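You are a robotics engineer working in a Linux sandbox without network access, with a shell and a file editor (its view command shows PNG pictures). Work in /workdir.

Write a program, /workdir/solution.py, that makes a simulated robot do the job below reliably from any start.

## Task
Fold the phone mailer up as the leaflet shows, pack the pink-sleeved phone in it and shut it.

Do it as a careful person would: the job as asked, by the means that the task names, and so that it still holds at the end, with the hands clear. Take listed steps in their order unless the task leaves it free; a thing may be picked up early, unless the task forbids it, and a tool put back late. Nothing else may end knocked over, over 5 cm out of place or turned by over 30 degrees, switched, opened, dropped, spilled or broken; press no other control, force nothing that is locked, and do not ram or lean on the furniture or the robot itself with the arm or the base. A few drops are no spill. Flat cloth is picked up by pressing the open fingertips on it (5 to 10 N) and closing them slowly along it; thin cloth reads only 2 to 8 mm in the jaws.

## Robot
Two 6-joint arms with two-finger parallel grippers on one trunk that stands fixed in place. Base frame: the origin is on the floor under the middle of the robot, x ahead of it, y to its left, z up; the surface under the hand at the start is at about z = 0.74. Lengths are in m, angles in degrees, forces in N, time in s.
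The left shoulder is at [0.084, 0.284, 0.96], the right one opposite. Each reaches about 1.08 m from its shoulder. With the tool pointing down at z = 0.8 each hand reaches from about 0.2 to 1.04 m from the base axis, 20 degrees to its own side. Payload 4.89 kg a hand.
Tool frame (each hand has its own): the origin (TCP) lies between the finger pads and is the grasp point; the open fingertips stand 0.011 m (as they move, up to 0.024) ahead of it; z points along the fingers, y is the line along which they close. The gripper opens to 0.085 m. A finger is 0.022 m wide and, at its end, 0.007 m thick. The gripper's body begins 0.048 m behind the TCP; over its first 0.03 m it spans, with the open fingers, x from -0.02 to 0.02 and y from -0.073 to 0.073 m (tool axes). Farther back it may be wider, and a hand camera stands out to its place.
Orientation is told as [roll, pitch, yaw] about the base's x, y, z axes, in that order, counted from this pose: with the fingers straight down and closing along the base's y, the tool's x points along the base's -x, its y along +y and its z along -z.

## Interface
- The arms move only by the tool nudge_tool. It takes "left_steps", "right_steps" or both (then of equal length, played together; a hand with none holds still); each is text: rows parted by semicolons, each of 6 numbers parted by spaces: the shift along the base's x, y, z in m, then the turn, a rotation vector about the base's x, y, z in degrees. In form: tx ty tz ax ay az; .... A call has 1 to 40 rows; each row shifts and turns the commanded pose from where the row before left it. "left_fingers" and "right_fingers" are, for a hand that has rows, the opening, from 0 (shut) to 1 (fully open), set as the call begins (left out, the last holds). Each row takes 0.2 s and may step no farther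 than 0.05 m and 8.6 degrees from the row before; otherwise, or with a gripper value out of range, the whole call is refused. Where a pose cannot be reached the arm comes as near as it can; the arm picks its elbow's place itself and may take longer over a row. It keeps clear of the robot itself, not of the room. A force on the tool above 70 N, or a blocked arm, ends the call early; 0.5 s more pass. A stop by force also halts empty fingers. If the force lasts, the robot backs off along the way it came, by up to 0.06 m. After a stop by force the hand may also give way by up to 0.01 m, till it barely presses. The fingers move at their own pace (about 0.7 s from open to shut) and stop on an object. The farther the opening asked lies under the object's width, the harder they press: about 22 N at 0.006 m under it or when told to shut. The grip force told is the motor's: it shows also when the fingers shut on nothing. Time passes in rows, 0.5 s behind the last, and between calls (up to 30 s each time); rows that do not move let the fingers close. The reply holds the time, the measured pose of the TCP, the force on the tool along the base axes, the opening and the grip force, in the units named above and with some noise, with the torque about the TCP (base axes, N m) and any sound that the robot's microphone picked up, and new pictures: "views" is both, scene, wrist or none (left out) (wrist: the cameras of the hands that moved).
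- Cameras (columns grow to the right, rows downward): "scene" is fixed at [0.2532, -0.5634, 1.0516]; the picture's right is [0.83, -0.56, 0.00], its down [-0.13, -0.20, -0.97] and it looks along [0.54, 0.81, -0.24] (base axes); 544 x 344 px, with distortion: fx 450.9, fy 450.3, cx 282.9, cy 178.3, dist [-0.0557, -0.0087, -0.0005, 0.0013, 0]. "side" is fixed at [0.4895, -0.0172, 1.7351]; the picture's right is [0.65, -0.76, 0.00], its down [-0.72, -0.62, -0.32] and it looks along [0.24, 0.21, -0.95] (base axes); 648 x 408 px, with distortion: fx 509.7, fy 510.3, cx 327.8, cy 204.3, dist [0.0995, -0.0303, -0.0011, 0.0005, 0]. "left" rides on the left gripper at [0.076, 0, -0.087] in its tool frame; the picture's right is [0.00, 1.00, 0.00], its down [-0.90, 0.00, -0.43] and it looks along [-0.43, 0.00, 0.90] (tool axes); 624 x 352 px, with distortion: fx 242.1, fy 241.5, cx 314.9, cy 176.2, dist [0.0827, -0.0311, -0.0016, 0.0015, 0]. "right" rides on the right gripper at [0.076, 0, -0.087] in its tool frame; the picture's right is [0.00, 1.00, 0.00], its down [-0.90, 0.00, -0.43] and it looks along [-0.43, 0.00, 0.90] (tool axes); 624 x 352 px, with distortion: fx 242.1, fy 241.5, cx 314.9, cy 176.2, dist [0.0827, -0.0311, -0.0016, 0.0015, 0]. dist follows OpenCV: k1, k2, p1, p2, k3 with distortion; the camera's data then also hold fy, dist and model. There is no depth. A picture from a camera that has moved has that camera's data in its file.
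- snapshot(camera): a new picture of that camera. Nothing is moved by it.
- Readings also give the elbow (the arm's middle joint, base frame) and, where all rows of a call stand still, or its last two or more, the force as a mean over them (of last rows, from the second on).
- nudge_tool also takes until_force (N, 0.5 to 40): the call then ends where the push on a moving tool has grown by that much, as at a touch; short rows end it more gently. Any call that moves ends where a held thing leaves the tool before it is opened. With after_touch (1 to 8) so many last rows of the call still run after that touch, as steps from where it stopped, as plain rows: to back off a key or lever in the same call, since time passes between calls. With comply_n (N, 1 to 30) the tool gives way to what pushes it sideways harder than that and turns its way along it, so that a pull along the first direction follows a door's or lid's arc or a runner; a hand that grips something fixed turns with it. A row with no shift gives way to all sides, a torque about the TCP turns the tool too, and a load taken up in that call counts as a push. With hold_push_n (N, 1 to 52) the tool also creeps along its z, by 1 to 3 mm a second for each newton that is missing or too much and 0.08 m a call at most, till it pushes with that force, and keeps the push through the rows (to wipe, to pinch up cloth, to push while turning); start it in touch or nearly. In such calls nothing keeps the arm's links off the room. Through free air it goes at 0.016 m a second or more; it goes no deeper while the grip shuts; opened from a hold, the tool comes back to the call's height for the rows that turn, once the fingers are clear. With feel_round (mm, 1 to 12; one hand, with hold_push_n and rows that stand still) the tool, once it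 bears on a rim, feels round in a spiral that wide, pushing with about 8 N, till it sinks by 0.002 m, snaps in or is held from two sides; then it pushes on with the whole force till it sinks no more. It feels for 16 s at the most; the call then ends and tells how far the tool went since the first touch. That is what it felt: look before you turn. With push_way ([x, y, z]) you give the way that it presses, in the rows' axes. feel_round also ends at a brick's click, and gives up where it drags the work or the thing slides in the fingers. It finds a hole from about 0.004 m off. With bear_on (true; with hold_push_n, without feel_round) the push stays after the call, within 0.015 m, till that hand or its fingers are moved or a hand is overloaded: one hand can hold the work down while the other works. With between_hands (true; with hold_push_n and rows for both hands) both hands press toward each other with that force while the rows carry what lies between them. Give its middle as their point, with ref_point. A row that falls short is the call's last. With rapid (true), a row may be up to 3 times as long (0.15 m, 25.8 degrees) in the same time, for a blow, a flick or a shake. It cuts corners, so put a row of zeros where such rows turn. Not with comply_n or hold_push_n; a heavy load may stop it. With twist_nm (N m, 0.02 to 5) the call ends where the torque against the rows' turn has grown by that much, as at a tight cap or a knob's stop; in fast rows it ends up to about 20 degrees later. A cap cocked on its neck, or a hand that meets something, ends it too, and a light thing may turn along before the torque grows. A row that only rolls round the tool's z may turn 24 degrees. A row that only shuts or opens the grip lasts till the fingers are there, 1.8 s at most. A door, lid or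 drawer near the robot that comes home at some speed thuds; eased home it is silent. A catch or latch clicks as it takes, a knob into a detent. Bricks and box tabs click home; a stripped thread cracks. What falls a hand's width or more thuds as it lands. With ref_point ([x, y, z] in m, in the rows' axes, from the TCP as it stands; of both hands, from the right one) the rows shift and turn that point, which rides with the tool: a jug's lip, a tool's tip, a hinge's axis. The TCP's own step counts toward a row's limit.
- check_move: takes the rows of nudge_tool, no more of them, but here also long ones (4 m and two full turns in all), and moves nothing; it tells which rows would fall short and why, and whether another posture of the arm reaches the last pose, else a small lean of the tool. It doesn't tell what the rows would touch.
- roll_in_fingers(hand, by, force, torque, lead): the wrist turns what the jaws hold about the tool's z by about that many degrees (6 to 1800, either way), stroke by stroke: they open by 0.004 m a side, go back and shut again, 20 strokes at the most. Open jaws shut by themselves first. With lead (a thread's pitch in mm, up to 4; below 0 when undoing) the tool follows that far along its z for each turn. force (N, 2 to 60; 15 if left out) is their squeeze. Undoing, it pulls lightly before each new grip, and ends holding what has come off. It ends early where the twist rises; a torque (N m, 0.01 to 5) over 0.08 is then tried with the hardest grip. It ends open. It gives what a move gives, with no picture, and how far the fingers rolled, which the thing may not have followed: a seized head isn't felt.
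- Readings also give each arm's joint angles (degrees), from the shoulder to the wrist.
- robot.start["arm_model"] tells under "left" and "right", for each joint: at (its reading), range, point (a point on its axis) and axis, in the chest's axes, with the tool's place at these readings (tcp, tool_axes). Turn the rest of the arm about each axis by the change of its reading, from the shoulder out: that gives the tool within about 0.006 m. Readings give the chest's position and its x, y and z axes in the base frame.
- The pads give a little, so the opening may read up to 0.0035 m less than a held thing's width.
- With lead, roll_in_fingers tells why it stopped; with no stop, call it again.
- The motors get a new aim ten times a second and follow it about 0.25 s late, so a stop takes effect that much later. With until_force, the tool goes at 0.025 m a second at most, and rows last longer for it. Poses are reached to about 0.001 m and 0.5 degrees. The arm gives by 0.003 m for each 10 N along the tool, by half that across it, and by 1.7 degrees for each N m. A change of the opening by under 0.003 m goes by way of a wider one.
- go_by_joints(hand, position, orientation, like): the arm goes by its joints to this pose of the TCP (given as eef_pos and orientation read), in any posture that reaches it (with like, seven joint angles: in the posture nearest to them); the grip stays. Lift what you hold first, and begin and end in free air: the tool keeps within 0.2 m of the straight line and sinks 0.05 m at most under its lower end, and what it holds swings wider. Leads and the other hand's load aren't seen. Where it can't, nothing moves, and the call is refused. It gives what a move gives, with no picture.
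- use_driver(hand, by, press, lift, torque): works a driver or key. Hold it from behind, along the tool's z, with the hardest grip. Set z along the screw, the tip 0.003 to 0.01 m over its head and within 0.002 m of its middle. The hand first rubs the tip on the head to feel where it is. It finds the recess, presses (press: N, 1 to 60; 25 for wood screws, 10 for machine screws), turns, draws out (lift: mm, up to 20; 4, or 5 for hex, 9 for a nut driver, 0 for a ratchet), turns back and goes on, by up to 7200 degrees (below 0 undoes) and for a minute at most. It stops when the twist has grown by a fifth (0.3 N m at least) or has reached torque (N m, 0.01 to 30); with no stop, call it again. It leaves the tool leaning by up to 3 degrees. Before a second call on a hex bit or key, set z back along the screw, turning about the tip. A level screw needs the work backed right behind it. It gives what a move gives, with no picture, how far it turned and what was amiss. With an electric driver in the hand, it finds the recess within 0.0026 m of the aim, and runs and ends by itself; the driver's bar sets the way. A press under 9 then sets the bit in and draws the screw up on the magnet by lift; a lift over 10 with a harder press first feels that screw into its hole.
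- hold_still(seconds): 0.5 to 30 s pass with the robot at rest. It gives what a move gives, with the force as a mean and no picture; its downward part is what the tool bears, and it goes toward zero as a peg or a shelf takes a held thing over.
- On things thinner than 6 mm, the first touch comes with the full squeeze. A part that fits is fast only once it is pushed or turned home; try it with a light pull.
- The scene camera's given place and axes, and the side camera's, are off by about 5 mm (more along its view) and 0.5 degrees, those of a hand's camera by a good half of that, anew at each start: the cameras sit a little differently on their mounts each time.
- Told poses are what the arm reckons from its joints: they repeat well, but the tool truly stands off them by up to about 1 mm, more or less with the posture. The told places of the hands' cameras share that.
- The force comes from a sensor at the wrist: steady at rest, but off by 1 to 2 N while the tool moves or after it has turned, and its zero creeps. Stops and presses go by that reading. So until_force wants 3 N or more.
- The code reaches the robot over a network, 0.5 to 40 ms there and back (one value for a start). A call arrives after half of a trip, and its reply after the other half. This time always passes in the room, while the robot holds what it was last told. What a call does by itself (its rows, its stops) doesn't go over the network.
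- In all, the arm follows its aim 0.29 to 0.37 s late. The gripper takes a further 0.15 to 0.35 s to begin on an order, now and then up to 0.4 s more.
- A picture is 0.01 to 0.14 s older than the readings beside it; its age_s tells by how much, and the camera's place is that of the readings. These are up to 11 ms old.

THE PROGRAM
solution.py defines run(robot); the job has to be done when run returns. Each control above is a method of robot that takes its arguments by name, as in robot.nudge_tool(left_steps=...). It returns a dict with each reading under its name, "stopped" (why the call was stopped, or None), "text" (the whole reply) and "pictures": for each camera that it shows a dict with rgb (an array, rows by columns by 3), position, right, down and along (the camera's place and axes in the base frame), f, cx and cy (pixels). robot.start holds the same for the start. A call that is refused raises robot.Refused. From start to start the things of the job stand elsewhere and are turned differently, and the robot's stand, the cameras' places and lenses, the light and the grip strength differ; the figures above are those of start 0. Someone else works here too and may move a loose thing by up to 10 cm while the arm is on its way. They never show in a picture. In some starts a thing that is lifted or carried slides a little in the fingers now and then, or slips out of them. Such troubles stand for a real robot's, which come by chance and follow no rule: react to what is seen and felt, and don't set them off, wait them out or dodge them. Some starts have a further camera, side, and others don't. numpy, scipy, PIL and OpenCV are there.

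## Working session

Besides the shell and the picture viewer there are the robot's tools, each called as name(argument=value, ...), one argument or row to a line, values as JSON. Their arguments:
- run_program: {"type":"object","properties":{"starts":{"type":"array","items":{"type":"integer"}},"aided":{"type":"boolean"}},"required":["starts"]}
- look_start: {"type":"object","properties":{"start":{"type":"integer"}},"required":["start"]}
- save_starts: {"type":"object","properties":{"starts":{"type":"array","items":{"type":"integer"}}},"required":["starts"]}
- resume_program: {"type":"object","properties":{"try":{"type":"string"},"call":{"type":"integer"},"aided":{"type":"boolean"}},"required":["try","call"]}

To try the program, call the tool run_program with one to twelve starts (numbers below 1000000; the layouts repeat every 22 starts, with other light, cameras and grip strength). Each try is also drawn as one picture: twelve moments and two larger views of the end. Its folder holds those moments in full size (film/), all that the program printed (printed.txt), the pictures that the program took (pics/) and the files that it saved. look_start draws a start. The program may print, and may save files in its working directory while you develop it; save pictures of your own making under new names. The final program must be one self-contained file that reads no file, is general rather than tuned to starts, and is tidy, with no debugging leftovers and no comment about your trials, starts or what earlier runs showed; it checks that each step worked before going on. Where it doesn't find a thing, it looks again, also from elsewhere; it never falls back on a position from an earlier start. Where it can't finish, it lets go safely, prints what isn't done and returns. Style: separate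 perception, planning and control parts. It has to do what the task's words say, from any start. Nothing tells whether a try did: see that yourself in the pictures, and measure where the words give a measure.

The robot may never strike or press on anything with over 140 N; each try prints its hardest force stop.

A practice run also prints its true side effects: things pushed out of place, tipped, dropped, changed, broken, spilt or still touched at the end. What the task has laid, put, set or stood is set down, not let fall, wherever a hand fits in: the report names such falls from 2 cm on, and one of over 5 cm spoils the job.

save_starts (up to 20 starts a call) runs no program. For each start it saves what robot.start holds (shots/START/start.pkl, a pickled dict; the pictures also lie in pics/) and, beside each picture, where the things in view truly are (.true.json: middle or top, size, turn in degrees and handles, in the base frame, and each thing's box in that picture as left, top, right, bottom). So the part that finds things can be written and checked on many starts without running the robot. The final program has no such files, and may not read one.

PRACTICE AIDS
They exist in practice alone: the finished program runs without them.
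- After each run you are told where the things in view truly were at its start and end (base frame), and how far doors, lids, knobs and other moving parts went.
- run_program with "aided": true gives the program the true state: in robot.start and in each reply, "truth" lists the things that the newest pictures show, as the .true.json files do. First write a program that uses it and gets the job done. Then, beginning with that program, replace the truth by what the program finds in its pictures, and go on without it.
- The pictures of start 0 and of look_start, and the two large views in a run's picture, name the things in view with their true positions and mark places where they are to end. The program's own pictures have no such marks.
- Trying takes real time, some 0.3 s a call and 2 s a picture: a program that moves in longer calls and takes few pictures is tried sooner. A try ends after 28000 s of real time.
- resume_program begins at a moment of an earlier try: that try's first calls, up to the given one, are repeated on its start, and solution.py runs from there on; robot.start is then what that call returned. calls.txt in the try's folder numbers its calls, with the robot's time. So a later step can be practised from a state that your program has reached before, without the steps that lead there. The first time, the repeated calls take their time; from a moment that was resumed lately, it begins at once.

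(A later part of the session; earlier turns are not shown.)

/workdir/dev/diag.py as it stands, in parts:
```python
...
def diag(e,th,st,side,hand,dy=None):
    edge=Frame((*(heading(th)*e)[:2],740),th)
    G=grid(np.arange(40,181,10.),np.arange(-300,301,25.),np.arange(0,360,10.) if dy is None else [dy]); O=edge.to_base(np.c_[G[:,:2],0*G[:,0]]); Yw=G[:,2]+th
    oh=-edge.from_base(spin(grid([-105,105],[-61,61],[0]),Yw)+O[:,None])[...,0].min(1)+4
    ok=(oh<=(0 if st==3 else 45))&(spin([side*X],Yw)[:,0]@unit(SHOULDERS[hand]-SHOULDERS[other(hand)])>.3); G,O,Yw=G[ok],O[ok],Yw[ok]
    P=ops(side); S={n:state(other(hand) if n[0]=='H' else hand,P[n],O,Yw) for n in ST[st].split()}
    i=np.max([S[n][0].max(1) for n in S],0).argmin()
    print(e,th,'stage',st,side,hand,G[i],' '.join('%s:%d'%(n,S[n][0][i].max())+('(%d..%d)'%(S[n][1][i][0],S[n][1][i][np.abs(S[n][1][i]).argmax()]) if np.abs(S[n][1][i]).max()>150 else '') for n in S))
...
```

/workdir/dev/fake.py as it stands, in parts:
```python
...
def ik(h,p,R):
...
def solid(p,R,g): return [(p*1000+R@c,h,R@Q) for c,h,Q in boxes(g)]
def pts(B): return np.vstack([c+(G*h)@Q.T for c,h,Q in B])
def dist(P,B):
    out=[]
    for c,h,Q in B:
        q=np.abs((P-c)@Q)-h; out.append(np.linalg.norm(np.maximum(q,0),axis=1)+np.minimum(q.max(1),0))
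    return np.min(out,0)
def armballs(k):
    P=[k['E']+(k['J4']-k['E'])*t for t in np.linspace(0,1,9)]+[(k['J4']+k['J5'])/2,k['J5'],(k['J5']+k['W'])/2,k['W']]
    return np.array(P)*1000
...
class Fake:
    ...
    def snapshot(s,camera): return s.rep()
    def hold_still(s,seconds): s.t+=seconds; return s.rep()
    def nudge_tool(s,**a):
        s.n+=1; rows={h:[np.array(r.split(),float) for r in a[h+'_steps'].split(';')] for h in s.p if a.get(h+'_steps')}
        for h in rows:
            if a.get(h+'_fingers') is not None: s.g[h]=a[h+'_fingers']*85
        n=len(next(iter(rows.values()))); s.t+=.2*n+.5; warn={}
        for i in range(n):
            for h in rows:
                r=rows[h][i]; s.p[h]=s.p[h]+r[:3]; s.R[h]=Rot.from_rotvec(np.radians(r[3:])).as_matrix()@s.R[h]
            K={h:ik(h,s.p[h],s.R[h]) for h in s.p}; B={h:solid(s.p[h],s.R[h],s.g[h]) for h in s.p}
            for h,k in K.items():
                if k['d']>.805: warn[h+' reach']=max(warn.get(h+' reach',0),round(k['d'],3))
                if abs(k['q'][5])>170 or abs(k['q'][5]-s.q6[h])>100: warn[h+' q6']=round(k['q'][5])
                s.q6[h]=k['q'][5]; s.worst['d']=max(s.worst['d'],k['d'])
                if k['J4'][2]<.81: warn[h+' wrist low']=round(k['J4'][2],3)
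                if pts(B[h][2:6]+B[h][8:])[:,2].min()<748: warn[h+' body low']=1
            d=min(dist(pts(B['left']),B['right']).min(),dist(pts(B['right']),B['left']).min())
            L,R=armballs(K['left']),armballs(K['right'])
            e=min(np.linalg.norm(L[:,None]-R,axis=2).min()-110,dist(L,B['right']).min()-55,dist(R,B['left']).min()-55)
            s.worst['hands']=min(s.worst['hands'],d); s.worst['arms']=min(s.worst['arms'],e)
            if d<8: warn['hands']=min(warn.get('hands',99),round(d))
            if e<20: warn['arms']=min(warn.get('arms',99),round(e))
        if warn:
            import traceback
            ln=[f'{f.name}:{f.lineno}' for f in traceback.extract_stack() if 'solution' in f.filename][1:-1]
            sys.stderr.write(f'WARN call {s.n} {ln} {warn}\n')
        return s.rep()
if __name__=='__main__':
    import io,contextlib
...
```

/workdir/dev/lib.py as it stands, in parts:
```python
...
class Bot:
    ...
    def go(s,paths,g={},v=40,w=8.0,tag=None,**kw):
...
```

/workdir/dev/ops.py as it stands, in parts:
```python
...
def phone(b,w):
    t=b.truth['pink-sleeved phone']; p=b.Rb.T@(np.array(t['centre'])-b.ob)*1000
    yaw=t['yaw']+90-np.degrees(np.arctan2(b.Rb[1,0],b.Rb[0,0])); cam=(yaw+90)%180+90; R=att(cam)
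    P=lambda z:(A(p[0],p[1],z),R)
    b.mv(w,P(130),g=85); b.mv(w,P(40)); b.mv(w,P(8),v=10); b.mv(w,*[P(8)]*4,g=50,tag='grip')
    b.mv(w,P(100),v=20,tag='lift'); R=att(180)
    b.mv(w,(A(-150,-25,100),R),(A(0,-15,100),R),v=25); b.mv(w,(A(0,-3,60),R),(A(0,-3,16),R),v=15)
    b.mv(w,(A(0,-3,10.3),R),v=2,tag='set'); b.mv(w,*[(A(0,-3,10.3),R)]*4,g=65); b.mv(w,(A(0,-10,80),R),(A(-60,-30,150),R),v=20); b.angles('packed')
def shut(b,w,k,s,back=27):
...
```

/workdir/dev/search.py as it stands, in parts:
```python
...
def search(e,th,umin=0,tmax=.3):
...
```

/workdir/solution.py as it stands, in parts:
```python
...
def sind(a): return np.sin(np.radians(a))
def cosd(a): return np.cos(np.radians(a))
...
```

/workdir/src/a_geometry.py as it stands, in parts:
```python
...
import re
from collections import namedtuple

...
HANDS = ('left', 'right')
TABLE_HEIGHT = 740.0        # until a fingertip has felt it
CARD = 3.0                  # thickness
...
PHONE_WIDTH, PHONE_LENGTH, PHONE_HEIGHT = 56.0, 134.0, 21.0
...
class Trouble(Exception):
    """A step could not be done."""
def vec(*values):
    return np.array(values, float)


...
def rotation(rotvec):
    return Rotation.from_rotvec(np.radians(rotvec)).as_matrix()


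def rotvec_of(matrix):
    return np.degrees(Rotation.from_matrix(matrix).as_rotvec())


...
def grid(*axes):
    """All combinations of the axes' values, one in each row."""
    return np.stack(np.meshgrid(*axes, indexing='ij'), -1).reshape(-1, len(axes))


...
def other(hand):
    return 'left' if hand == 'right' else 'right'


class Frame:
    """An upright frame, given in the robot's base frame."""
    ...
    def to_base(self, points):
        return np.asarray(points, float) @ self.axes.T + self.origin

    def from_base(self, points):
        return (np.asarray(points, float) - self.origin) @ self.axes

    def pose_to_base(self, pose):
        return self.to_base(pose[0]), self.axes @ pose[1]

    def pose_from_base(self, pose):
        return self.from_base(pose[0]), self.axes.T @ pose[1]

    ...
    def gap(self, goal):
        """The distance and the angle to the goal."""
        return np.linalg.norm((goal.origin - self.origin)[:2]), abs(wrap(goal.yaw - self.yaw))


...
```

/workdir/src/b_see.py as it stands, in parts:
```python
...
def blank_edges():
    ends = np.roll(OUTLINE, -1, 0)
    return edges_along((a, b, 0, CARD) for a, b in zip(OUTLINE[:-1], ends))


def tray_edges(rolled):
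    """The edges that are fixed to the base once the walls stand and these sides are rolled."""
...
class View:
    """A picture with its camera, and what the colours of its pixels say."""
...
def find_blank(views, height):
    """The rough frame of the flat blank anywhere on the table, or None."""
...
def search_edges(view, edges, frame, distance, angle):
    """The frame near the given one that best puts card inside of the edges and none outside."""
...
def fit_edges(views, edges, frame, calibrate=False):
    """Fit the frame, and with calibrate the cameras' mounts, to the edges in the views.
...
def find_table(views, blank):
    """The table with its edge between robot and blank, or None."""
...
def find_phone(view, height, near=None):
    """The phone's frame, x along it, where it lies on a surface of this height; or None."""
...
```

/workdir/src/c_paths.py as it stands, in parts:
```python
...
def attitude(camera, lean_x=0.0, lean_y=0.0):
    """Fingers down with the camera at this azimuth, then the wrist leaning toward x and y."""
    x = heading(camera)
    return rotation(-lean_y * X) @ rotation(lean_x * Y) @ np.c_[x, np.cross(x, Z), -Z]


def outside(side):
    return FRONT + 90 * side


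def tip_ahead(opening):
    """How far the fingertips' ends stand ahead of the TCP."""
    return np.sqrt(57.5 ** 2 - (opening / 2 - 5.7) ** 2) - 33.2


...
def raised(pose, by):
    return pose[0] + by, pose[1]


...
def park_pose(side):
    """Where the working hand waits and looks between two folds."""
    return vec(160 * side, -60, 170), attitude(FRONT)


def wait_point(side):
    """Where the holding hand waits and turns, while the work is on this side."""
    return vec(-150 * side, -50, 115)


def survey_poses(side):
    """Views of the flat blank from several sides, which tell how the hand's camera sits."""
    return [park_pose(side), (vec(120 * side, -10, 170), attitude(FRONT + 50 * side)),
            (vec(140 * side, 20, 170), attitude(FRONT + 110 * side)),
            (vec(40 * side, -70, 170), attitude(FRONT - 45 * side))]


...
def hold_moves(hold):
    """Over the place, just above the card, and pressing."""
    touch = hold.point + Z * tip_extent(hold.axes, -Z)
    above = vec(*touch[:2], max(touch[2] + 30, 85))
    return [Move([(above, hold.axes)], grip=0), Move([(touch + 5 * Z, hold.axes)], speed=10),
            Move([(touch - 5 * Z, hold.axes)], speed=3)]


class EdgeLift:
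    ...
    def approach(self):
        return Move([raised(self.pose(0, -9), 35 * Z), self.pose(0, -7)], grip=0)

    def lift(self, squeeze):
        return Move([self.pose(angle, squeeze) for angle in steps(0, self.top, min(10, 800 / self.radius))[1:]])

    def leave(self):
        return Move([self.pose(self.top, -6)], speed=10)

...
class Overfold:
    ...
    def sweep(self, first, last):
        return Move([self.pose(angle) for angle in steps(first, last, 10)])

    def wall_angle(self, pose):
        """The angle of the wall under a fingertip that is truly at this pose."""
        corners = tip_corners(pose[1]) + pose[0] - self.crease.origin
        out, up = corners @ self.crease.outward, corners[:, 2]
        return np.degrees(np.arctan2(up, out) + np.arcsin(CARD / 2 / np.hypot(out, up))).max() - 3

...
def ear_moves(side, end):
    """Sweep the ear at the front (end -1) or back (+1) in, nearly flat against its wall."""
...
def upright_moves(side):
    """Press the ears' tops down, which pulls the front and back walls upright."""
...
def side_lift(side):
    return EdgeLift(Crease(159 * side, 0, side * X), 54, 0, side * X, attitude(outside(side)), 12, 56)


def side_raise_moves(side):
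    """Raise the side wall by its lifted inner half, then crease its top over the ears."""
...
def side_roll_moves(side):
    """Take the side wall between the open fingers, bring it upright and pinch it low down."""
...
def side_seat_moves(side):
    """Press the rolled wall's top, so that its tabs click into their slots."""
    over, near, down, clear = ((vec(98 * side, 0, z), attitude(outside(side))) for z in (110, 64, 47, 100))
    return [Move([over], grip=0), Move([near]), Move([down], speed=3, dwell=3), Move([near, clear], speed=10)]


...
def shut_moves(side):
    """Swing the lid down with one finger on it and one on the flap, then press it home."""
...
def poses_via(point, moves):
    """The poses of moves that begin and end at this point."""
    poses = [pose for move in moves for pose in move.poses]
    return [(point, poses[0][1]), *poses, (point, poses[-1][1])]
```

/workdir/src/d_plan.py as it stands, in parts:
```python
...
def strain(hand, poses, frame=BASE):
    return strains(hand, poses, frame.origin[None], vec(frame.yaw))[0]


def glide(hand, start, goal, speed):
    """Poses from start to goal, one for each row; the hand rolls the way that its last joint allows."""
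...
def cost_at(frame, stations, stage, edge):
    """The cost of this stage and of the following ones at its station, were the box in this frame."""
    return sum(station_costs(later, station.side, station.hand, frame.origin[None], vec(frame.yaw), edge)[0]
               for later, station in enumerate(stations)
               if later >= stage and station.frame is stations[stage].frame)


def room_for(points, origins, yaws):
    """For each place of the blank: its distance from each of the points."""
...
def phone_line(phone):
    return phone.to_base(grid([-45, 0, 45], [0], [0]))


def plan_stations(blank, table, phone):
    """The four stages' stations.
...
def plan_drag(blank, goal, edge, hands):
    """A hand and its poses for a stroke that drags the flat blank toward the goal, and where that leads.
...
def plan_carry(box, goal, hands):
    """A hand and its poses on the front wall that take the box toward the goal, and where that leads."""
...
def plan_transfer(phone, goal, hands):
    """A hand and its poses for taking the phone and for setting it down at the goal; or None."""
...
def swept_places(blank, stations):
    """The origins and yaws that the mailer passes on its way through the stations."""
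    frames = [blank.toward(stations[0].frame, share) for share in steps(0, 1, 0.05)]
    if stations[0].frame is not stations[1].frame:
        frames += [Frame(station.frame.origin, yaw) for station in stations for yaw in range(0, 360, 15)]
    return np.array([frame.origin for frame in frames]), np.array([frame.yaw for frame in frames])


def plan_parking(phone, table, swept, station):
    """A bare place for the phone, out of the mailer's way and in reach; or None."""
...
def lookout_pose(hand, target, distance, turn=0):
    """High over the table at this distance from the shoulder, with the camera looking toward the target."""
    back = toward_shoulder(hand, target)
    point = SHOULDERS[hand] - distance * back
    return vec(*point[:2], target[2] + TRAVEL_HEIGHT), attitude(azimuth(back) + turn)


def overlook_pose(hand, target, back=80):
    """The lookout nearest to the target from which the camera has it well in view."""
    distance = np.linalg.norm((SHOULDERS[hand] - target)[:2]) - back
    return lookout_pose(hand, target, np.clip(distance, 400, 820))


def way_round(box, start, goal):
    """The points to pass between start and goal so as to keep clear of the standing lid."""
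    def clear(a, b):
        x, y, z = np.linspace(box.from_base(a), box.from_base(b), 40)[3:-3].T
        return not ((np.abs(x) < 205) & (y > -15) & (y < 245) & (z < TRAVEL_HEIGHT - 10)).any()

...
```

```bash
cd /workdir; cat > src/e_control.py <<'E'
# ============================================================================
# Control: the arms and the cameras
# ============================================================================

MAX_OPENING = 85.0
GIVE = 0.36     # mm that an arm gives for each N
TOOL_DOWN = np.diag([-1.0, 1.0, -1.0])


class Arms:
    """Moves the fingertips through poses of the base frame."""

    def __init__(self, robot):
        self.robot, self.reading = robot, robot.start
        self.aim = {hand: self.tcp(hand) for hand in HANDS}
        self.grip = {hand: self.opening(hand) for hand in HANDS}
        self.clicks = 0

    def tcp(self, hand):
        turn = Rotation.from_euler('xyz', self.reading[hand + '_orientation'], degrees=True)
        return 1000 * vec(*self.reading[hand + '_eef_pos']), turn.as_matrix() @ TOOL_DOWN

    def opening(self, hand):
        return np.clip(1000 * self.reading[hand + '_opening'], 0, MAX_OPENING)

    def force(self, hand):
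        return vec(*self.reading[hand + '_ft_force'])

    def pose(self, hand):
        """The fingertips' commanded pose."""
        point, axes = self.aim[hand]
        return point + axes[:, 2] * tip_ahead(self.grip[hand]), axes

    def measured(self, hand):
        point, axes = self.tcp(hand)
        return point + axes[:, 2] * tip_ahead(self.opening(hand)), axes

    def take(self, reply):
        self.reading = reply
        self.clicks += sum(line.count('click') for line in re.findall(r'heard:.*', reply['text']))

    def wait(self, seconds):
        self.take(self.robot.hold_still(seconds=seconds))

    def move(self, hand, poses, grip=None, speed=40, until_force=None):
        """Pass the poses; True if a touch of until_force ended that."""
        if grip is not None:
            self.grip[hand] = grip
        path = [self.pose(hand)]
        for pose in poses:
            path += glide(hand, path[-1], pose, speed)
        path = [(point - axes[:, 2] * tip_ahead(self.grip[hand]), axes) for point, axes in path[1:]]
        options = {} if until_force is None else {'until_force': until_force}
        if grip is not None:
            options[hand + '_fingers'] = grip / MAX_OPENING
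        while path:
            held = self.aim[other(hand)]
            stop = self.send({hand: path[:40]}, options)
            options.pop(hand + '_fingers', None)
            if not stop:
                path = path[40:]
            elif 'left the tool' in stop:
                path = path[int(re.search(r'row (\d+)', stop).group(1)) - 1:]
                self.recover({hand: path.pop(0), other(hand): held})
            elif until_force and 'limit' not in stop:
                return True
            else:
                raise Trouble(stop)
        miss = np.linalg.norm(self.tcp(hand)[0] - self.aim[hand][0])
        if miss > 12 + 0.7 * np.linalg.norm(self.force(hand)):
            self.aim[hand] = self.tcp(hand)
            raise Trouble(f'the {hand} hand fell {miss:.0f} mm short')
        return False

    def shift(self, hand, by, **options):
        return self.move(hand, [raised(self.pose(hand), by)], **options)

    def send(self, paths, options):
        """One call with a row for each of the TCPs' poses; why it was stopped, if it was."""
        rows = {}
        for hand, path in paths.items():
            rows[hand + '_steps'] = ';'.join(
                ' '.join(f'{value:.6f}' for value in (*(b[0] - a[0]) / 1000, *rotvec_of(b[1] @ a[1].T)))
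                for a, b in zip([self.aim[hand], *path], path))
        self.take(self.robot.nudge_tool(**rows, **options))
        if self.reading['stopped']:
            self.aim = {hand: self.tcp(hand) for hand in HANDS}
        else:
            self.aim.update({hand: path[-1] for hand, path in paths.items()})
        return self.reading['stopped']

    def recover(self, goals):
        """Take up both TCPs' aims again: any stop drops them, and with that the holding hand's press."""
        for _ in range(3):
            paths = {hand: glide(hand, self.aim[hand], goal, 6) for hand, goal in goals.items()}
            rows = max(map(len, paths.values()))
            stop = self.send({hand: path + path[-1:] * (rows - len(path)) for hand, path in paths.items()}, {})
            if not stop:
                return
        raise Trouble(stop)

    def press(self, hand, force, zero):
        """Shift the hand till it feels this force."""
        for _ in range(3):
            missing = force - (self.force(hand) - zero)
            if np.abs(missing).max() < 2:
                break
            self.shift(hand, -GIVE * missing, speed=4)

    def touch_down(self, hand, height, force):
        """Lower the hand till it bears on something at about this height; that thing's true height."""
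        point, axes = self.pose(hand)
        self.move(hand, [(vec(*point[:2], height + 14), axes)], speed=15)
        zero = self.force(hand)
        if not self.shift(hand, -28 * Z, speed=1.5, until_force=4):
            raise Trouble('nothing was under the fingers')
        self.press(hand, (self.force(hand) - zero) * (1, 1, 0) + force * Z, zero)
        return self.measured(hand)[0][2]


class Cameras:
    """Takes views, and keeps what is known of each camera's mount and colour cast."""

    def __init__(self, robot):
        self.robot, self.mounts, self.greys = robot, {}, {}

    def view(self, name, reply=None):
        picture = (reply or self.robot.snapshot(camera=name))['pictures'][name]
        return View(name, picture, self.mounts.get(name, np.zeros(6)), self.greys.get(name))

    def balance(self, views, blank):
        for view in views:
            if view.balance(blank):
                self.greys[view.name] = view.grey


E
cat > src/f_job.py <<'E'
# ============================================================================
# Control: the job
# ============================================================================

class Workplace:
    """Keeps track of the mailer and the phone, and puts them where they are needed."""

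    def __init__(self, robot):
        self.arms, self.cameras = Arms(robot), Cameras(robot)
        self.views = [self.cameras.view(name, robot.start) for name in (*HANDS, 'scene')]
        middle = np.mean([self.arms.pose(hand)[0] for hand in HANDS], 0)
        self.box = Frame((*middle[:2], TABLE_HEIGHT), 0)
        self.phone = self.table = self.stations = None
        self.stage, self.flat, self.rolled, self.resting = 0, True, [], set()

    @property
    def station(self):
        return self.stations[self.stage]

    def hands(self):
        """Both hands, the working one first."""
        if self.stations:
            return self.station.hand, other(self.station.hand)
        return sorted(HANDS, key=lambda hand: np.linalg.norm(SHOULDERS[hand] - self.box.origin))

    def travel(self, hand, pose, grip=None, speed=40):
        """Go to a pose of the base frame through free air."""
        way = [] if self.flat else way_round(self.box, self.arms.pose(hand)[0], pose[0])
        self.arms.move(hand, [(point, pose[1]) for point in way] + [pose], grip, speed)
        self.resting.discard(hand)

    def rest(self, hand):
        """Draw the hand back toward its shoulder, out of the other one's way."""
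        if hand not in self.resting:
            self.travel(hand, lookout_pose(hand, self.box.origin, 400))
            self.resting.add(hand)

    def look_from(self, hand, pose):
        self.rest(other(hand))
        self.travel(hand, pose, grip=MAX_OPENING)
        return self.cameras.view(hand)

    def seek(self, find, views, what):
        """What `find` makes of the views; till it succeeds, the hands add views from other places."""
        lookouts = [(hand, lookout_pose(hand, self.box.origin, distance, turn))
                    for hand in self.hands() for distance in (480, 680) for turn in (0, -55, -110, 55, 110)]
        lookouts = [(hand, pose) for hand, pose in lookouts if strain(hand, [pose]) < 10]
        while (found := find(views)) is None:
            if not lookouts:
                raise Trouble(f'{what} was not found')
            views.append(self.look_from(*lookouts.pop(0)))
        return found

    def survey(self):
        height = self.box.origin[2]
        self.box = self.seek(lambda views: find_blank(views, height), self.views, 'the mailer')
        self.cameras.balance(self.views, self.box)
        self.table = self.seek(lambda views: find_table(views, self.box), self.views, "the table's edge")
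        self.locate_box()
        self.locate_phone(self.views)
        self.stations = plan_stations(self.box, self.table, self.phone)

    def track_box(self, view, distance, angle):
        """Update the box's frame from the view; False if the box is not near where it was."""
        edges = blank_edges() if self.flat else tray_edges(self.rolled)
        frame, (agreeing,) = fit_edges([view], edges, search_edges(view, edges, self.box, distance, angle))
        if agreeing < (90 if self.flat else 32):
            return False
        self.box = frame
        if self.flat:
            self.cameras.balance([view], frame)
        return True

    def locate_box(self, hand=None):
        """Find the box from high above, also if it has been moved."""
        def find(views):
            if self.track_box(views[-1], 40, 16) or self.track_box(views[-1], 128, 44):
                return self.box
            if self.flat and (blank := find_blank(views, self.box.origin[2])):
                self.box = blank
                return self.box if self.track_box(views[-1], 24, 8) else None
            return None

        hand = hand or self.hands()[0]
        pose = overlook_pose(hand, self.box.to_base(55 * Y))
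        front = self.box.pose_to_base((vec(0, -110, 170), attitude(FRONT)))
        if not self.flat and strain(hand, [front]) < 20:
            pose = front
        self.seek(find, [self.look_from(hand, pose)], 'the mailer')

    def locate_phone(self, views):
        """Find the phone roughly in the views, then exactly from above."""
        height = self.box.origin[2]

        def find(views):
            sightings = list(filter(None, (find_phone(view, height) for view in views if view not in used)))
            used.extend(views)
            for sighting in sorted(sightings, key=lambda sighting: not sighting.whole):
                if found := self.look_at_phone(sighting.frame.origin):
                    return found
            return None

        used = []
        self.phone = self.seek(find, views, 'the phone')

    def look_at_phone(self, near):
        """The phone's frame, if the nearer hand sees all of it around this point."""
        hand = min(HANDS, key=lambda hand: np.linalg.norm(SHOULDERS[hand] - near) - 150 * (hand not in self.resting))
        for back in (70, 20, 150):
            sighting = find_phone(self.look_from(hand, overlook_pose(hand, near, back)), self.box.origin[2])
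            if sighting is None:
                return None
            if sighting.whole and np.linalg.norm(sighting.frame.origin - near) < 60:
                return sighting.frame
            near = sighting.frame.origin
        return None

    def clear_the_way(self):
        """Park the phone elsewhere if it lies where the mailer has to go."""
        swept = swept_places(self.box, self.stations)
        if room_for(phone_line(self.phone), *swept).min() < PHONE_ROOM:
            def find(views):
                table = find_table(views, first_seen)
                return table and plan_parking(self.phone, table, swept, self.stations[-1])

            first_seen = self.box
            self.bring_phone(self.seek(find, self.views, 'a free place for the phone'))

    def bring_phone(self, goal, gate=None):
        """Set the phone down at the goal, which it is to approach from the gate's side."""
        for _ in range(5):
            self.phone = self.look_at_phone(self.phone.origin)
            if self.phone is None:
                self.locate_phone([self.cameras.view('scene')])
            transfer = plan_transfer(self.phone, goal, sorted(HANDS, key=lambda hand: hand in self.resting))
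            if transfer is None:
                raise Trouble('the phone is out of reach')
            if self.transfer_phone(*transfer):
                self.phone = goal
                return
        raise Trouble('the phone could not be carried')

    def transfer_phone(self, hand, take, put):
        """False if the fingers missed the phone or lost it."""
        def holding():
            return abs(self.arms.opening(hand) - PHONE_WIDTH) < 5

        arms = self.arms
        self.rest(other(hand))
        self.travel(hand, raised(take, 80 * Z), grip=MAX_OPENING)
        arms.move(hand, [raised(take, 24 * Z)])
        if not arms.move(hand, [take], speed=4, until_force=7):
            arms.move(hand, [take] * 5, grip=PHONE_WIDTH - 7)
        if holding():
            arms.move(hand, [raised(take, 80 * Z)], speed=20)
        if holding():
            self.travel(hand, raised(put, 80 * Z), speed=25)
        carried = holding()
        if carried:
            arms.move(hand, [raised(put, 12 * Z)], speed=12)
            carried = holding()
        if carried:
            arms.move(hand, [raised(put, -5 * Z)], speed=1.5, until_force=3.5)
        arms.move(hand, [arms.pose(hand)] * 4, grip=max(PHONE_WIDTH + 10, arms.opening(hand)))
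        point, axes = arms.pose(hand)
        arms.move(hand, [(vec(*point[:2], put[0][2] + 90), axes)], speed=20)
        return carried

    def settle(self):
        """Bring the box to the stage's station, unless the arms can work well where it lies."""
        def cost(frame):
            return cost_at(frame, self.stations, self.stage, self.table.edge)

        good = cost(self.station.frame) + 4 if self.flat else np.inf
        for stroke in range(24):
            if cost(self.box) < good + stroke:
                return
            goal = Frame((*self.station.frame.origin[:2], self.box.origin[2]), self.station.frame.yaw)
            self.locate_box(self.drag(goal) if self.flat else self.carry(goal))
        raise Trouble('the mailer could not be brought within reach')

    def drag(self, goal):
        hand, poses, end = plan_drag(self.box, goal, self.table.edge, self.hands())
        self.rest(other(hand))
        self.travel(hand, raised(poses[0], 70 * Z), grip=MAX_OPENING)
        self.arms.touch_down(hand, self.box.origin[2] + CARD, 11)
        level = self.arms.pose(hand)[0][2]
        self.arms.move(hand, [(vec(*point[:2], level), axes) for point, axes in poses[1:]], speed=12)
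        self.arms.shift(hand, 12 * Z, speed=6)
        self.arms.shift(hand, 60 * Z)
        self.box = end
        return hand

    def carry(self, goal):
        hand, poses, end = plan_carry(self.box, goal, self.hands())
        self.rest(other(hand))
        self.travel(hand, raised(poses[0], 90 * Z), grip=40)
        self.arms.move(hand, [poses[0]], speed=15)
        self.arms.move(hand, [poses[0]] * 4, grip=0)
        if self.arms.opening(hand) > 1.5:
            self.arms.move(hand, [raised(pose, 16 * Z) for pose in poses], speed=12)
            self.arms.move(hand, [poses[-1]], speed=4)
            self.box = end
        self.arms.move(hand, [self.arms.pose(hand)] * 3, grip=30)
        self.arms.shift(hand, 90 * Z, speed=20)
        return hand

    def calibrate(self):
        """Feel the table's height, and learn from the flat blank how the working hands' cameras sit."""
        roles = {station.hand: station.side for station in self.stations[::-1]}
        for _ in range(3):
            self.settle()
            views, heights = [], []
            for hand, side in roles.items():
                views += [self.look_from(hand, pose) for pose in map(self.box.pose_to_base, survey_poses(side))
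                          if strain(hand, [pose]) < 20]
                self.travel(hand, self.box.pose_to_base((vec(40 * side, 0, 60), attitude(FRONT))), grip=0)
                heights.append(self.arms.touch_down(hand, self.box.origin[2] + CARD, 5) - CARD)
                self.arms.shift(hand, 80 * Z)
            self.cameras.balance(views, self.box)
            frame = Frame((*self.box.origin[:2], np.mean(heights)), self.box.yaw)
            frame, agreeing = fit_edges(views, blank_edges(), search_edges(views[0], blank_edges(), frame, 16, 4), True)
            if min(agreeing) > 70:
                self.box = frame
                self.cameras.mounts.update({view.name: view.mount for view in views})
                return
            self.locate_box()
        raise Trouble("the blank's edges could not be measured")


class Job(Workplace):
    """The folds, each with a check, while the other hand pins the box down."""

    def __init__(self, robot):
        super().__init__(robot)
        self.holder = None

    def steps(self):
        """What is to be done, in the leaflet's order."""
        ears = [(f'fold in the {name} ear', partial(self.fold_ear, end)) for name, end in (('front', -1), ('back', 1))]
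        side, wing = ('roll and lock a side wall', self.roll_side), ("fold a wing of the lid", self.fold_wing)
        turns = [('go to the other side', partial(self.begin_stage, stage)) for stage in range(4)]
        return [('find the mailer and the phone', self.survey), ('make room', self.clear_the_way),
                ('lay the blank within reach', self.calibrate),
                ('raise the back wall', partial(self.raise_wall, back_wall_fold, back_wall_hold)),
                ('raise the front wall', partial(self.raise_wall, front_wall_fold, front_wall_hold)),
                *ears, turns[1], *ears, side, turns[2], side, wing, turns[3], wing,
                ('fold the tuck flap', self.fold_flap), ('pack the phone', self.pack_phone),
                ('shut the lid', self.shut_lid)]

    # ---- the working hand

    def work(self, *moves):
        for move in moves:
            self.arms.move(self.station.hand, list(map(self.box.pose_to_base, move.poses)), move.grip, move.speed)
            if move.dwell:
                self.arms.wait(move.dwell)

    def felt(self):
        """The force on the working hand, in the box's axes."""
        return self.arms.force(self.station.hand) @ self.box.axes

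    def park(self, pose=None, grip=0):
        """Take the working hand to its parking place, and turn it there like the pose."""
        hand = self.station.hand
        point, axes = self.box.pose_to_base(park_pose(self.station.side))
        if hand in self.resting or self.holder is None:
            self.travel(hand, (point, axes), grip)
        present = self.arms.pose(hand)[1]
        self.arms.move(hand, [(point, present), (point, axes if pose is None else self.box.axes @ pose[1])], grip)

    def begin(self, move):
        self.park(move.poses[0], move.grip or 0)

    def easiest(self, fold):
        """The variant of a fold in the fingers that the working arm reaches better."""
        side, hand = self.station.side, self.station.hand
        return min((fold(side, flip) for flip in (0, 180)), key=lambda variant: strain(
            hand, poses_via(park_pose(side)[0], sum(variant, [])), self.box))

    # ---- the holding hand

    def hold(self, kind):
        """Pin the box down with this kind of hold, and measure where it then lies."""
        if self.holder and self.holder[1] is kind:
            return
        for _ in range(4):
            self.release()
            self.park()
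            if not self.track_box(self.cameras.view(self.station.hand), 24, 8):
                self.locate_box()
            before = self.box
            self.settle()
            if self.box is before and self.pin(kind):
                self.park()
                seen = self.track_box(self.cameras.view(self.station.hand), 12, 4)
                distance, angle = self.box.gap(before)
                if seen and distance < 6 and angle < 3:
                    return
        raise Trouble('the box could not be held')

    def pin(self, kind):
        """False if the holding finger does not bear where the box should be."""
        arms, hand, hold = self.arms, other(self.station.hand), kind(self.station.side)
        above, near, down = (self.box.pose_to_base(move.poses[0]) for move in hold_moves(hold))
        self.travel(hand, (self.box.to_base(wait_point(self.station.side)), above[1]), grip=0)
        self.holder = hand, kind
        arms.move(hand, [above])
        arms.move(hand, [near], speed=10)
        zero = arms.force(hand)
        arms.move(hand, [down], speed=3)
        arms.press(hand, self.box.axes @ hold.force, zero)
        return abs(arms.measured(hand)[0][2] - (down[0][2] + 3)) < 3.5 and (arms.force(hand) - zero)[2] > 20

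    def release(self):
        if self.holder:
            hand, self.holder = self.holder[0], None
            point, axes = self.arms.measured(hand)[0], self.arms.pose(hand)[1]
            self.arms.move(hand, [(point, axes), (point + 15 * Z, axes)], speed=8)
            wait = self.box.to_base(wait_point(self.station.side))
            self.arms.move(hand, [(vec(*point[:2], wait[2]), axes), (wait, axes)])

    # ---- the steps

    def begin_stage(self, stage):
        self.park()
        self.release()
        self.stage = stage
        self.settle()

    def lift_edge(self, lift):
        """Lift a panel by its edge, far enough that it stays a little raised."""
        self.begin(lift.approach())
        for force in lift.force * vec(1, 1.15, 1.3):
            self.work(lift.approach())
            zero, squeeze = self.felt(), 0.3 * force
            for _ in range(5):
                self.work(Move([lift.pose(0, squeeze)], speed=5))
                missing = force - (self.felt() - zero) @ lift.normal
                if abs(missing) < 1.5:
                    break
                squeeze += np.clip(0.42 * missing, -3, 3)
            self.work(lift.lift(squeeze))
            kept = np.linalg.norm(self.felt() - zero) > 4
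            self.work(lift.leave())
            if kept:
                return
        raise Trouble('the finger kept losing the edge')

    def overfold(self, overfold):
        """Press the wall till it truly is at the overfold's angle; False if no wall is felt."""
        hand, angle, zero = self.station.hand, overfold.top + 6, self.felt()
        self.work(overfold.sweep(overfold.start, angle))
        for _ in range(4):
            missing = overfold.top - overfold.wall_angle(self.box.pose_from_base(self.arms.measured(hand)))
            if missing < 1.5 or angle > overfold.top + 24:
                break
            self.work(Move([overfold.pose(angle + min(5, 0.7 * missing)), overfold.pose(angle + min(10, 1.4 * missing))]))
            angle += min(10, 1.4 * missing)
        pressed = np.linalg.norm(self.felt() - zero) > 5
        if pressed:
            self.arms.wait(25)
        self.work(overfold.sweep(angle, 75))
        return pressed

    def raise_wall(self, kind, hold):
        self.hold(hold)
        self.flat = False
        fold = kind(self.station.side)
        for _ in range(3):
            self.lift_edge(fold.lift)
            self.work(*fold.rise)
            raised_up = self.overfold(fold.overfold)
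            self.work(fold.leave)
            if raised_up:
                return
        raise Trouble('the wall did not rise')

    def fold_ear(self, end):
        self.hold(base_hold)
        moves = ear_moves(self.station.side, end)
        self.begin(moves[0])
        self.work(*moves)

    def roll_side(self):
        self.hold(base_hold)
        side = self.station.side
        moves = upright_moves(side)
        self.begin(moves[0])
        self.work(*moves)
        self.lift_edge(side_lift(side))
        self.work(*side_raise_moves(side))
        clicks = self.arms.clicks
        for _ in range(3):
            for moves in (side_roll_moves(side), side_seat_moves(side)):
                self.begin(moves[0])
                self.work(*moves)
            if self.arms.clicks >= clicks + 2:
                self.rolled.append(side)
                return
        raise Trouble("the side wall's tabs did not click into their slots")

    def fold_in_fingers(self, fold):
        self.hold(base_hold)
        for _ in range(3):
            take, rest = self.easiest(fold)
            self.begin(take[0])
            self.work(*take)
            if 1.5 < self.arms.opening(self.station.hand) < 5:
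                return self.work(*rest)
            self.work(Move(take[-1].poses, grip=take[0].grip), Move(take[0].poses[::-1]))
        raise Trouble('the fingers did not get hold of the panel')

    def fold_wing(self):
        self.fold_in_fingers(wing_fold)

    def fold_flap(self):
        self.fold_in_fingers(flap_fold)

    def pack_phone(self):
        self.park()
        self.release()
        self.bring_phone(Frame(self.box.to_base(vec(0, -3, CARD)), self.box.yaw))

    def shut_lid(self):
        self.hold(rim_hold)
        moves = shut_moves(self.station.side)
        self.begin(moves[0])
        self.work(*moves)
        self.park()

    def let_go(self):
        """Leave everything lying, with both hands clear."""
        self.release()
        for hand in HANDS:
            self.rest(hand)


def run(robot):
    job = Job(robot)
    todo = job.steps()
    try:
        while todo:
            todo[0][1]()
            todo.pop(0)
        print('The phone is packed and the mailer is shut.')
    except (Trouble, robot.Refused) as trouble:
        print(f'Stopped: {trouble}. Not done: {"; ".join(name for name, _ in todo)}.')
    job.let_go()
E
sed -i 's/^from collections import namedtuple$/from collections import namedtuple\nfrom functools import partial/' src/a_geometry.py; tail -c 200 src/a_geometry.py | cat -A | tail -4
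```

```text
$
BASE = Frame((0, 0, 0), 0)$
$
$
```

```bash
cd /workdir; cat > build.sh <<'E'
#!/bin/bash
cd /workdir; cat src/[a-f]_*.py "$@" > solution.py
E
chmod +x build.sh; cat > dev/dry.py <<'E'
"""kinematic dry run of the final program; vision and forces are stubbed"""
import sys,json,glob,traceback
sys.path.insert(0,'/workdir/dev')
import fake
exec(''.join(open(f).read() for f in sorted(glob.glob('/workdir/src/[a-f]_*.py'))))
def plate(o,a,b,poly):
    poly=np.array(poly,np.float32); G=grid(steps(poly[:,0].min(),poly[:,0].max(),6),steps(poly[:,1].min(),poly[:,1].max(),6))
    G=np.array([g for g in G if cv2.pointPolygonTest(poly,tuple(map(float,g)),True)>-.5]); return o+G[:,:1]*a+G[:,1:]*b
def rect(a,b,c,d): return [(a,c),(b,c),(b,d),(a,d)]
def mailer(job):
    P={}; done=job.done
    if 'raise the back wall' in done:
        up=vec(0,sind(25),cosd(25)); fw=vec(0,-cosd(25),sind(25)); h=vec(0,61,54.4)
        P['back']=plate(vec(0,59,0),X,Z,rect(-100,100,0,53)); P['lid']=plate(h,X,up,rect(-92,92,0,115))
        f=46 if 'fold the tuck flap' in done else 0
        P['flap']=plate(h+115*up,X,up*cosd(f)+fw*sind(f),rect(-87,87,0,46))
        for s in(1,-1):
            a=100 if s in job.wings else 0
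            P['wing%+d'%s]=plate(h+92*s*X,s*X*cosd(a)+fw*sind(a),up,[(0,3),(19,12),(33,31),(43,55),(43,94),(0,109)])
    if 'raise the front wall' in done: P['front']=plate(vec(0,-59,0),X,Z,rect(-100,100,0,53))
    for s in job.rolled: P['side%+d'%s]=np.r_[plate(vec(103*s,0,0),Y,Z,rect(-56,56,0,56)),plate(vec(96*s,0,0),Y,Z,rect(-56,56,0,56))]
    return P
class Robot(fake.Fake):
    def __init__(s,k): super().__init__(k); s.near={}; s.low=[]
    def rep(s):
        o=super().rep(); o['text']='heard: click, click'
        for h in s.p: o[h+'_opening']={0:3,49:56}.get(round(s.g[h]),s.g[h])/1000; o[h+'_ft_force']=[0,0,0]
        return o
    def note(s,k,v,lim):
        if v<lim: s.near[k]=min(s.near.get(k,1e9),round(v))
    def nudge_tool(s,**a):
        s.n+=1; rows={h:[np.array(r.split(),float) for r in a[h+'_steps'].split(';')] for h in s.p if a.get(h+'_steps')}
        for h in rows:
            assert len(rows[h])<=40 and all(np.linalg.norm(r[:3])<=.05 and np.linalg.norm(r[3:])<=8.6 for r in rows[h])
            if a.get(h+'_fingers') is not None: s.g[h]=a[h+'_fingers']*85
        n=len(next(iter(rows.values()))); s.t+=.2*n+.5; J=s.job; M={k:J.box.to_base(v) for k,v in mailer(J).items()} if not J.moving else {}
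        for i in range(n):
            for h in rows:
                r=rows[h][i]; s.p[h]=s.p[h]+r[:3]; s.R[h]=rotation(r[3:])@s.R[h]
            if i%2 and i<n-1: continue
            K={h:fake.ik(h,s.p[h],s.R[h]) for h in s.p}; B={h:fake.solid(s.p[h],s.R[h],s.g[h]) for h in s.p}
            for h in rows:
                k=K[h]; s.note(h[0]+' reach',805-k['d']*1000,0); s.note(h[0]+' q6',170-abs(k['q'][5]),0)
                if abs(k['q'][5]-s.q6[h])>100: s.note(h[0]+' wrap',-1,0)
                s.q6[h]=k['q'][5]; s.note(h[0]+' wrist low',k['J4'][2]*1000-810,0)
                Q=fake.pts(B[h]); s.note(h[0]+' body low',fake.pts(B[h][2:6]+B[h][8:])[:,2].min()-748,0)
                if J.table: s.tmax=max(getattr(s,'tmax',-1e9),J.table.edge.from_base(np.r_[Q,fake.armballs(k)])[:,1].max())
                if J.stations and J.holder: L=J.box.from_base(Q); s.low.append(L[L[:,2]<26,:2])
                free=J.holder and J.holder[0]==h or not J.working
                for name,P in M.items():
                    touch=J.step[:14] in('fold a wing of','fold the tuck ','shut the lid') and name[:3] in('lid','win','fla') or J.step=='raise the back wall'
                    if free and not(J.step=='shut the lid' and J.holder and name[:4]=='side'): s.note(f'{h[0]} {name}',fake.dist(P,B[h]).min(),9)
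                    elif not touch: s.note(f'{h[0]} work {name}',fake.dist(P,B[h] if name[:3] in('lid','win','fla') else B[h][2:6]+B[h][8:]).min(),5)
            s.note('hands',min(fake.dist(fake.pts(B['left']),B['right']).min(),fake.dist(fake.pts(B['right']),B['left']).min()),10)
            L,R=fake.armballs(K['left']),fake.armballs(K['right'])
            s.note('arms',min(np.linalg.norm(L[:,None]-R,axis=2).min()-110,fake.dist(L,B['right']).min()-55,fake.dist(R,B['left']).min()-55),20)
        return s.rep()
Arms.press=lambda *a:None
def touch(s,h,z,f): p,A=s.pose(h); s.move(h,[(vec(*p[:2],z),A)]); return z
Arms.touch_down=touch
Cameras.view0=Cameras.view; Cameras.view=lambda s,n,r=None:s.view0(n,r) if r else None
Cameras.balance0=Cameras.balance; Cameras.balance=lambda s,v,b:s.balance0(v,b) if v[0] else None
class Dry(Job):
    working=moving=False
    def track_box(s,*a): return True
    def locate_phone(s,v): s.phone=s.true; s.look_at_phone(s.phone.origin)
    def look_at_phone(s,near):
        hand=min(HANDS,key=lambda hand:np.linalg.norm(SHOULDERS[hand]-near)-150*(hand not in s.resting)); s.look_from(hand,overlook_pose(hand,near,70)); return s.phone
    def clear_the_way(s):
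        s.table=s.table._replace(first=-600,bare=s.table.bare*0+1); sw=swept_places(s.box,s.stations)
        if room_for(phone_line(s.phone),*sw).min()<PHONE_ROOM: s.bring_phone(plan_parking(s.phone,s.table,sw,s.stations[-1]))
    def calibrate(s):
        s.settle()
        for hand,side in {x.hand:x.side for x in s.stations[::-1]}.items():
            n=[s.look_from(hand,p) for p in map(s.box.pose_to_base,survey_poses(side)) if strain(hand,[p])<20]
            if len(n)<3: print('   only',len(n),'views',hand)
            s.travel(hand,s.box.pose_to_base((vec(40*side,0,60),attitude(FRONT))),grip=0)
    def carry(s,g): s.moving=True; h=super().carry(g); s.moving=False; s.carries+=1; return h
    def drag(s,g): s.drags+=1; return super().drag(g)
    def work(s,*m): s.working=True; super().work(*m); s.working=False
    def pin(s,k): super().pin(k); return True
    def lift_edge(s,l): s.begin(l.approach()); s.work(*l.moves())
    def overfold(s,o): s.work(*o.moves()); return True
    def fold_wing(s): super().fold_wing(); s.wings.append(s.station.side)
    def shut_lid(s):
        s.hold(rim_hold); m=shut_moves(s.station.side); s.begin(m[0]); s.work(*m); s.done=[]; s.park()
if __name__=='__main__':
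  for k in map(int,sys.argv[1:]):
    r=Robot(k); j=r.job=Dry(r); j.done=[]; j.wings=[]; j.drags=j.carries=0
    p=[t for t in r.T if t['name'].startswith('pink')][0]; j.true=Frame((*vec(*p['centre'][:2])*1000,740),p['yaw']+90)
    try:
        for j.step,f in j.steps()+[('end',j.let_go)]:
            f(); j.done.append(j.step)
            if r.near: print('  ',k,j.stage,j.step,r.near); r.near={}
    except Trouble as e: print('TROUBLE',j.step,e)
    L=np.vstack(r.low); d=room_for(np.c_[L,0*L[:,0]],np.zeros((1,3)),vec(0))[0]
    print(k,'calls',r.n,'t',round(r.t),'drags',j.drags,'carries',j.carries,'tmax %.0f'%r.tmax,'low out %.0f'%d.max(),L[d.argmax()].round(),flush=True)
E
time python3 dev/dry.py 9
```

```text
   9 0 fold in the back ear {'l work wing-1': -2}
   9 1 fold in the back ear {'r work wing+1': -2}
   9 3 fold a wing of the lid {'l wing-1': 3}
   9 3 pack the phone {'l wing-1': -4, 'l front': -3, 'l back': -1, 'l lid': 0}
   9 3 end {'l side-1': -3}
9 calls 254 t 538 drags 1 carries 0 tmax 467 low out 35 [-189.  102.]
real	0m12.708s
user	0m12.574s
sys	0m0.328s
```

```bash
cd /workdir; grep -n -A7 "^def phone" runs/035_start9/solution.py; cat > tmp/clr.py <<'E'
import sys; sys.path.insert(0,'dev')
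from dry import *
class J: done=['raise the back wall','raise the front wall']; wings=[]; rolled=[]
def clr(pose,P,g=0):
    p,A=pose; return fake.dist(P,fake.solid((p-A[:,2]*tip_ahead(g))/1000,A,g)).min()
M=mailer(J)
print([ (p.round().tolist(),round(clr((p,A),M['wing+1']))) for p,A in poses_via(park_pose(1)[0],ear_moves(1,1))])
J.wings=[1,-1]; M=mailer(J)
for x,y,l in((45,-3,15),(35,-3,15),(35,-12,15),(30,-12,15),(45,-15,15),(45,-10,22),(35,-10,10)):
    h=Hold(vec(-x,y,CARD),attitude(outside(-1),-l),0); ms=hold_moves(h)
    ps=poses_via(wait_point(1),ms); path=[q for a,b in zip(ps,ps[1:]) for q in glide('left',a,b,10)]
    print(x,y,l,{k:round(min(clr(q,P) for q in path)) for k,P in M.items()},'at hold',{k:round(clr(ps[3],P)) for k,P in M.items() if k in('wing-1','front','lid')})
E
python3 tmp/clr.py
```

```text
303:def phone(b,w):
304-    t=b.truth['pink-sleeved phone']; p=b.Rb.T@(np.array(t['centre'])-b.ob)*1000
305-    yaw=t['yaw']+90-np.degrees(np.arctan2(b.Rb[1,0],b.Rb[0,0])); cam=(yaw+90)%180+90; R=att(cam)
306-    P=lambda z:(A(p[0],p[1],z),R)
307-    b.mv(w,P(130),g=85); b.mv(w,P(40)); b.mv(w,P(8),v=10); b.mv(w,*[P(8)]*4,g=50,tag='grip')
308-    b.mv(w,P(100),v=20,tag='lift'); R=att(180)
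309-    b.mv(w,(A(-150,-25,100),R),(A(0,-15,100),R),v=25); b.mv(w,(A(0,-3,60),R),(A(0,-3,16),R),v=15)
310-    b.mv(w,(A(0,-3,10.3),R),v=2,tag='set'); b.mv(w,*[(A(0,-3,10.3),R)]*4,g=65); b.mv(w,(A(0,-10,80),R),(A(-60,-30,150),R),v=20); b.angles('packed')
[([160.0, -60.0, 170.0], 150), ([133.0, 121.0, 87.0], 8), ([113.0, 118.0, 17.0], 12), ([119.0, 98.0, 17.0], 5), ([126.0, 94.0, 17.0], 12), ([133.0, 88.0, 17.0], 18), ([138.0, 80.0, 17.0], 23), ([142.0, 71.0, 17.0], 27), ([143.0, 63.0, 17.0], 29), ([142.0, 55.0, 17.0], 32), ([139.0, 47.0, 17.0], 35), ([135.0, 39.0, 16.0], 36), ([128.0, 32.0, 15.0], 36), ([120.0, 27.0, 13.0], 33), ([112.0, 25.0, 12.0], 31), ([104.0, 22.0, 11.0], 31), ([97.0, 18.0, 12.0], 33), ([90.0, 17.0, 12.0], 33), ([82.0, 19.0, 13.0], 32), ([75.0, 24.0, 13.0], 29), ([70.0, 31.0, 14.0], 24), ([67.0, 39.0, 14.0], 16), ([71.0, 31.0, 14.0], 24), ([76.0, 23.0, 13.0], 30), ([84.0, 18.0, 12.0], 32), ([93.0, 17.0, 12.0], 33), ([101.0, 20.0, 11.0], 32), ([107.0, 24.0, 12.0], 30), ([117.0, 26.0, 13.0], 33), ([162.0, 26.0, 83.0], 49), ([160.0, -60.0, 170.0], 150)]
45 -3 15 {'back': 18, 'lid': 13, 'flap': 49, 'wing+1': 122, 'wing-1': -5, 'front': 14} at hold {'lid': 13, 'wing-1': 3, 'front': 14}
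35 -3 15 {'back': 18, 'lid': 13, 'flap': 49, 'wing+1': 112, 'wing-1': -2, 'front': 14} at hold {'lid': 13, 'wing-1': 9, 'front': 14}
35 -12 15 {'back': 25, 'lid': 21, 'flap': 58, 'wing+1': 113, 'wing-1': 3, 'front': 7} at hold {'lid': 21, 'wing-1': 16, 'front': 7}
30 -12 15 {'back': 25, 'lid': 21, 'flap': 58, 'wing+1': 108, 'wing-1': 4, 'front': 7} at hold {'lid': 21, 'wing-1': 18, 'front': 7}
45 -15 15 {'back': 27, 'lid': 24, 'flap': 61, 'wing+1': 124, 'wing-1': 3, 'front': 5} at hold {'lid': 24, 'wing-1': 8, 'front': 5}
45 -10 22 {'back': 22, 'lid': 18, 'flap': 56, 'wing+1': 131, 'wing-1': -4, 'front': 7} at hold {'lid': 18, 'wing-1': -1, 'front': 7}
35 -10 10 {'back': 24, 'lid': 20, 'flap': 56, 'wing+1': 104, 'wing-1': 3, 'front': 9} at hold {'lid': 20, 'wing-1': 16, 'front': 9}
```

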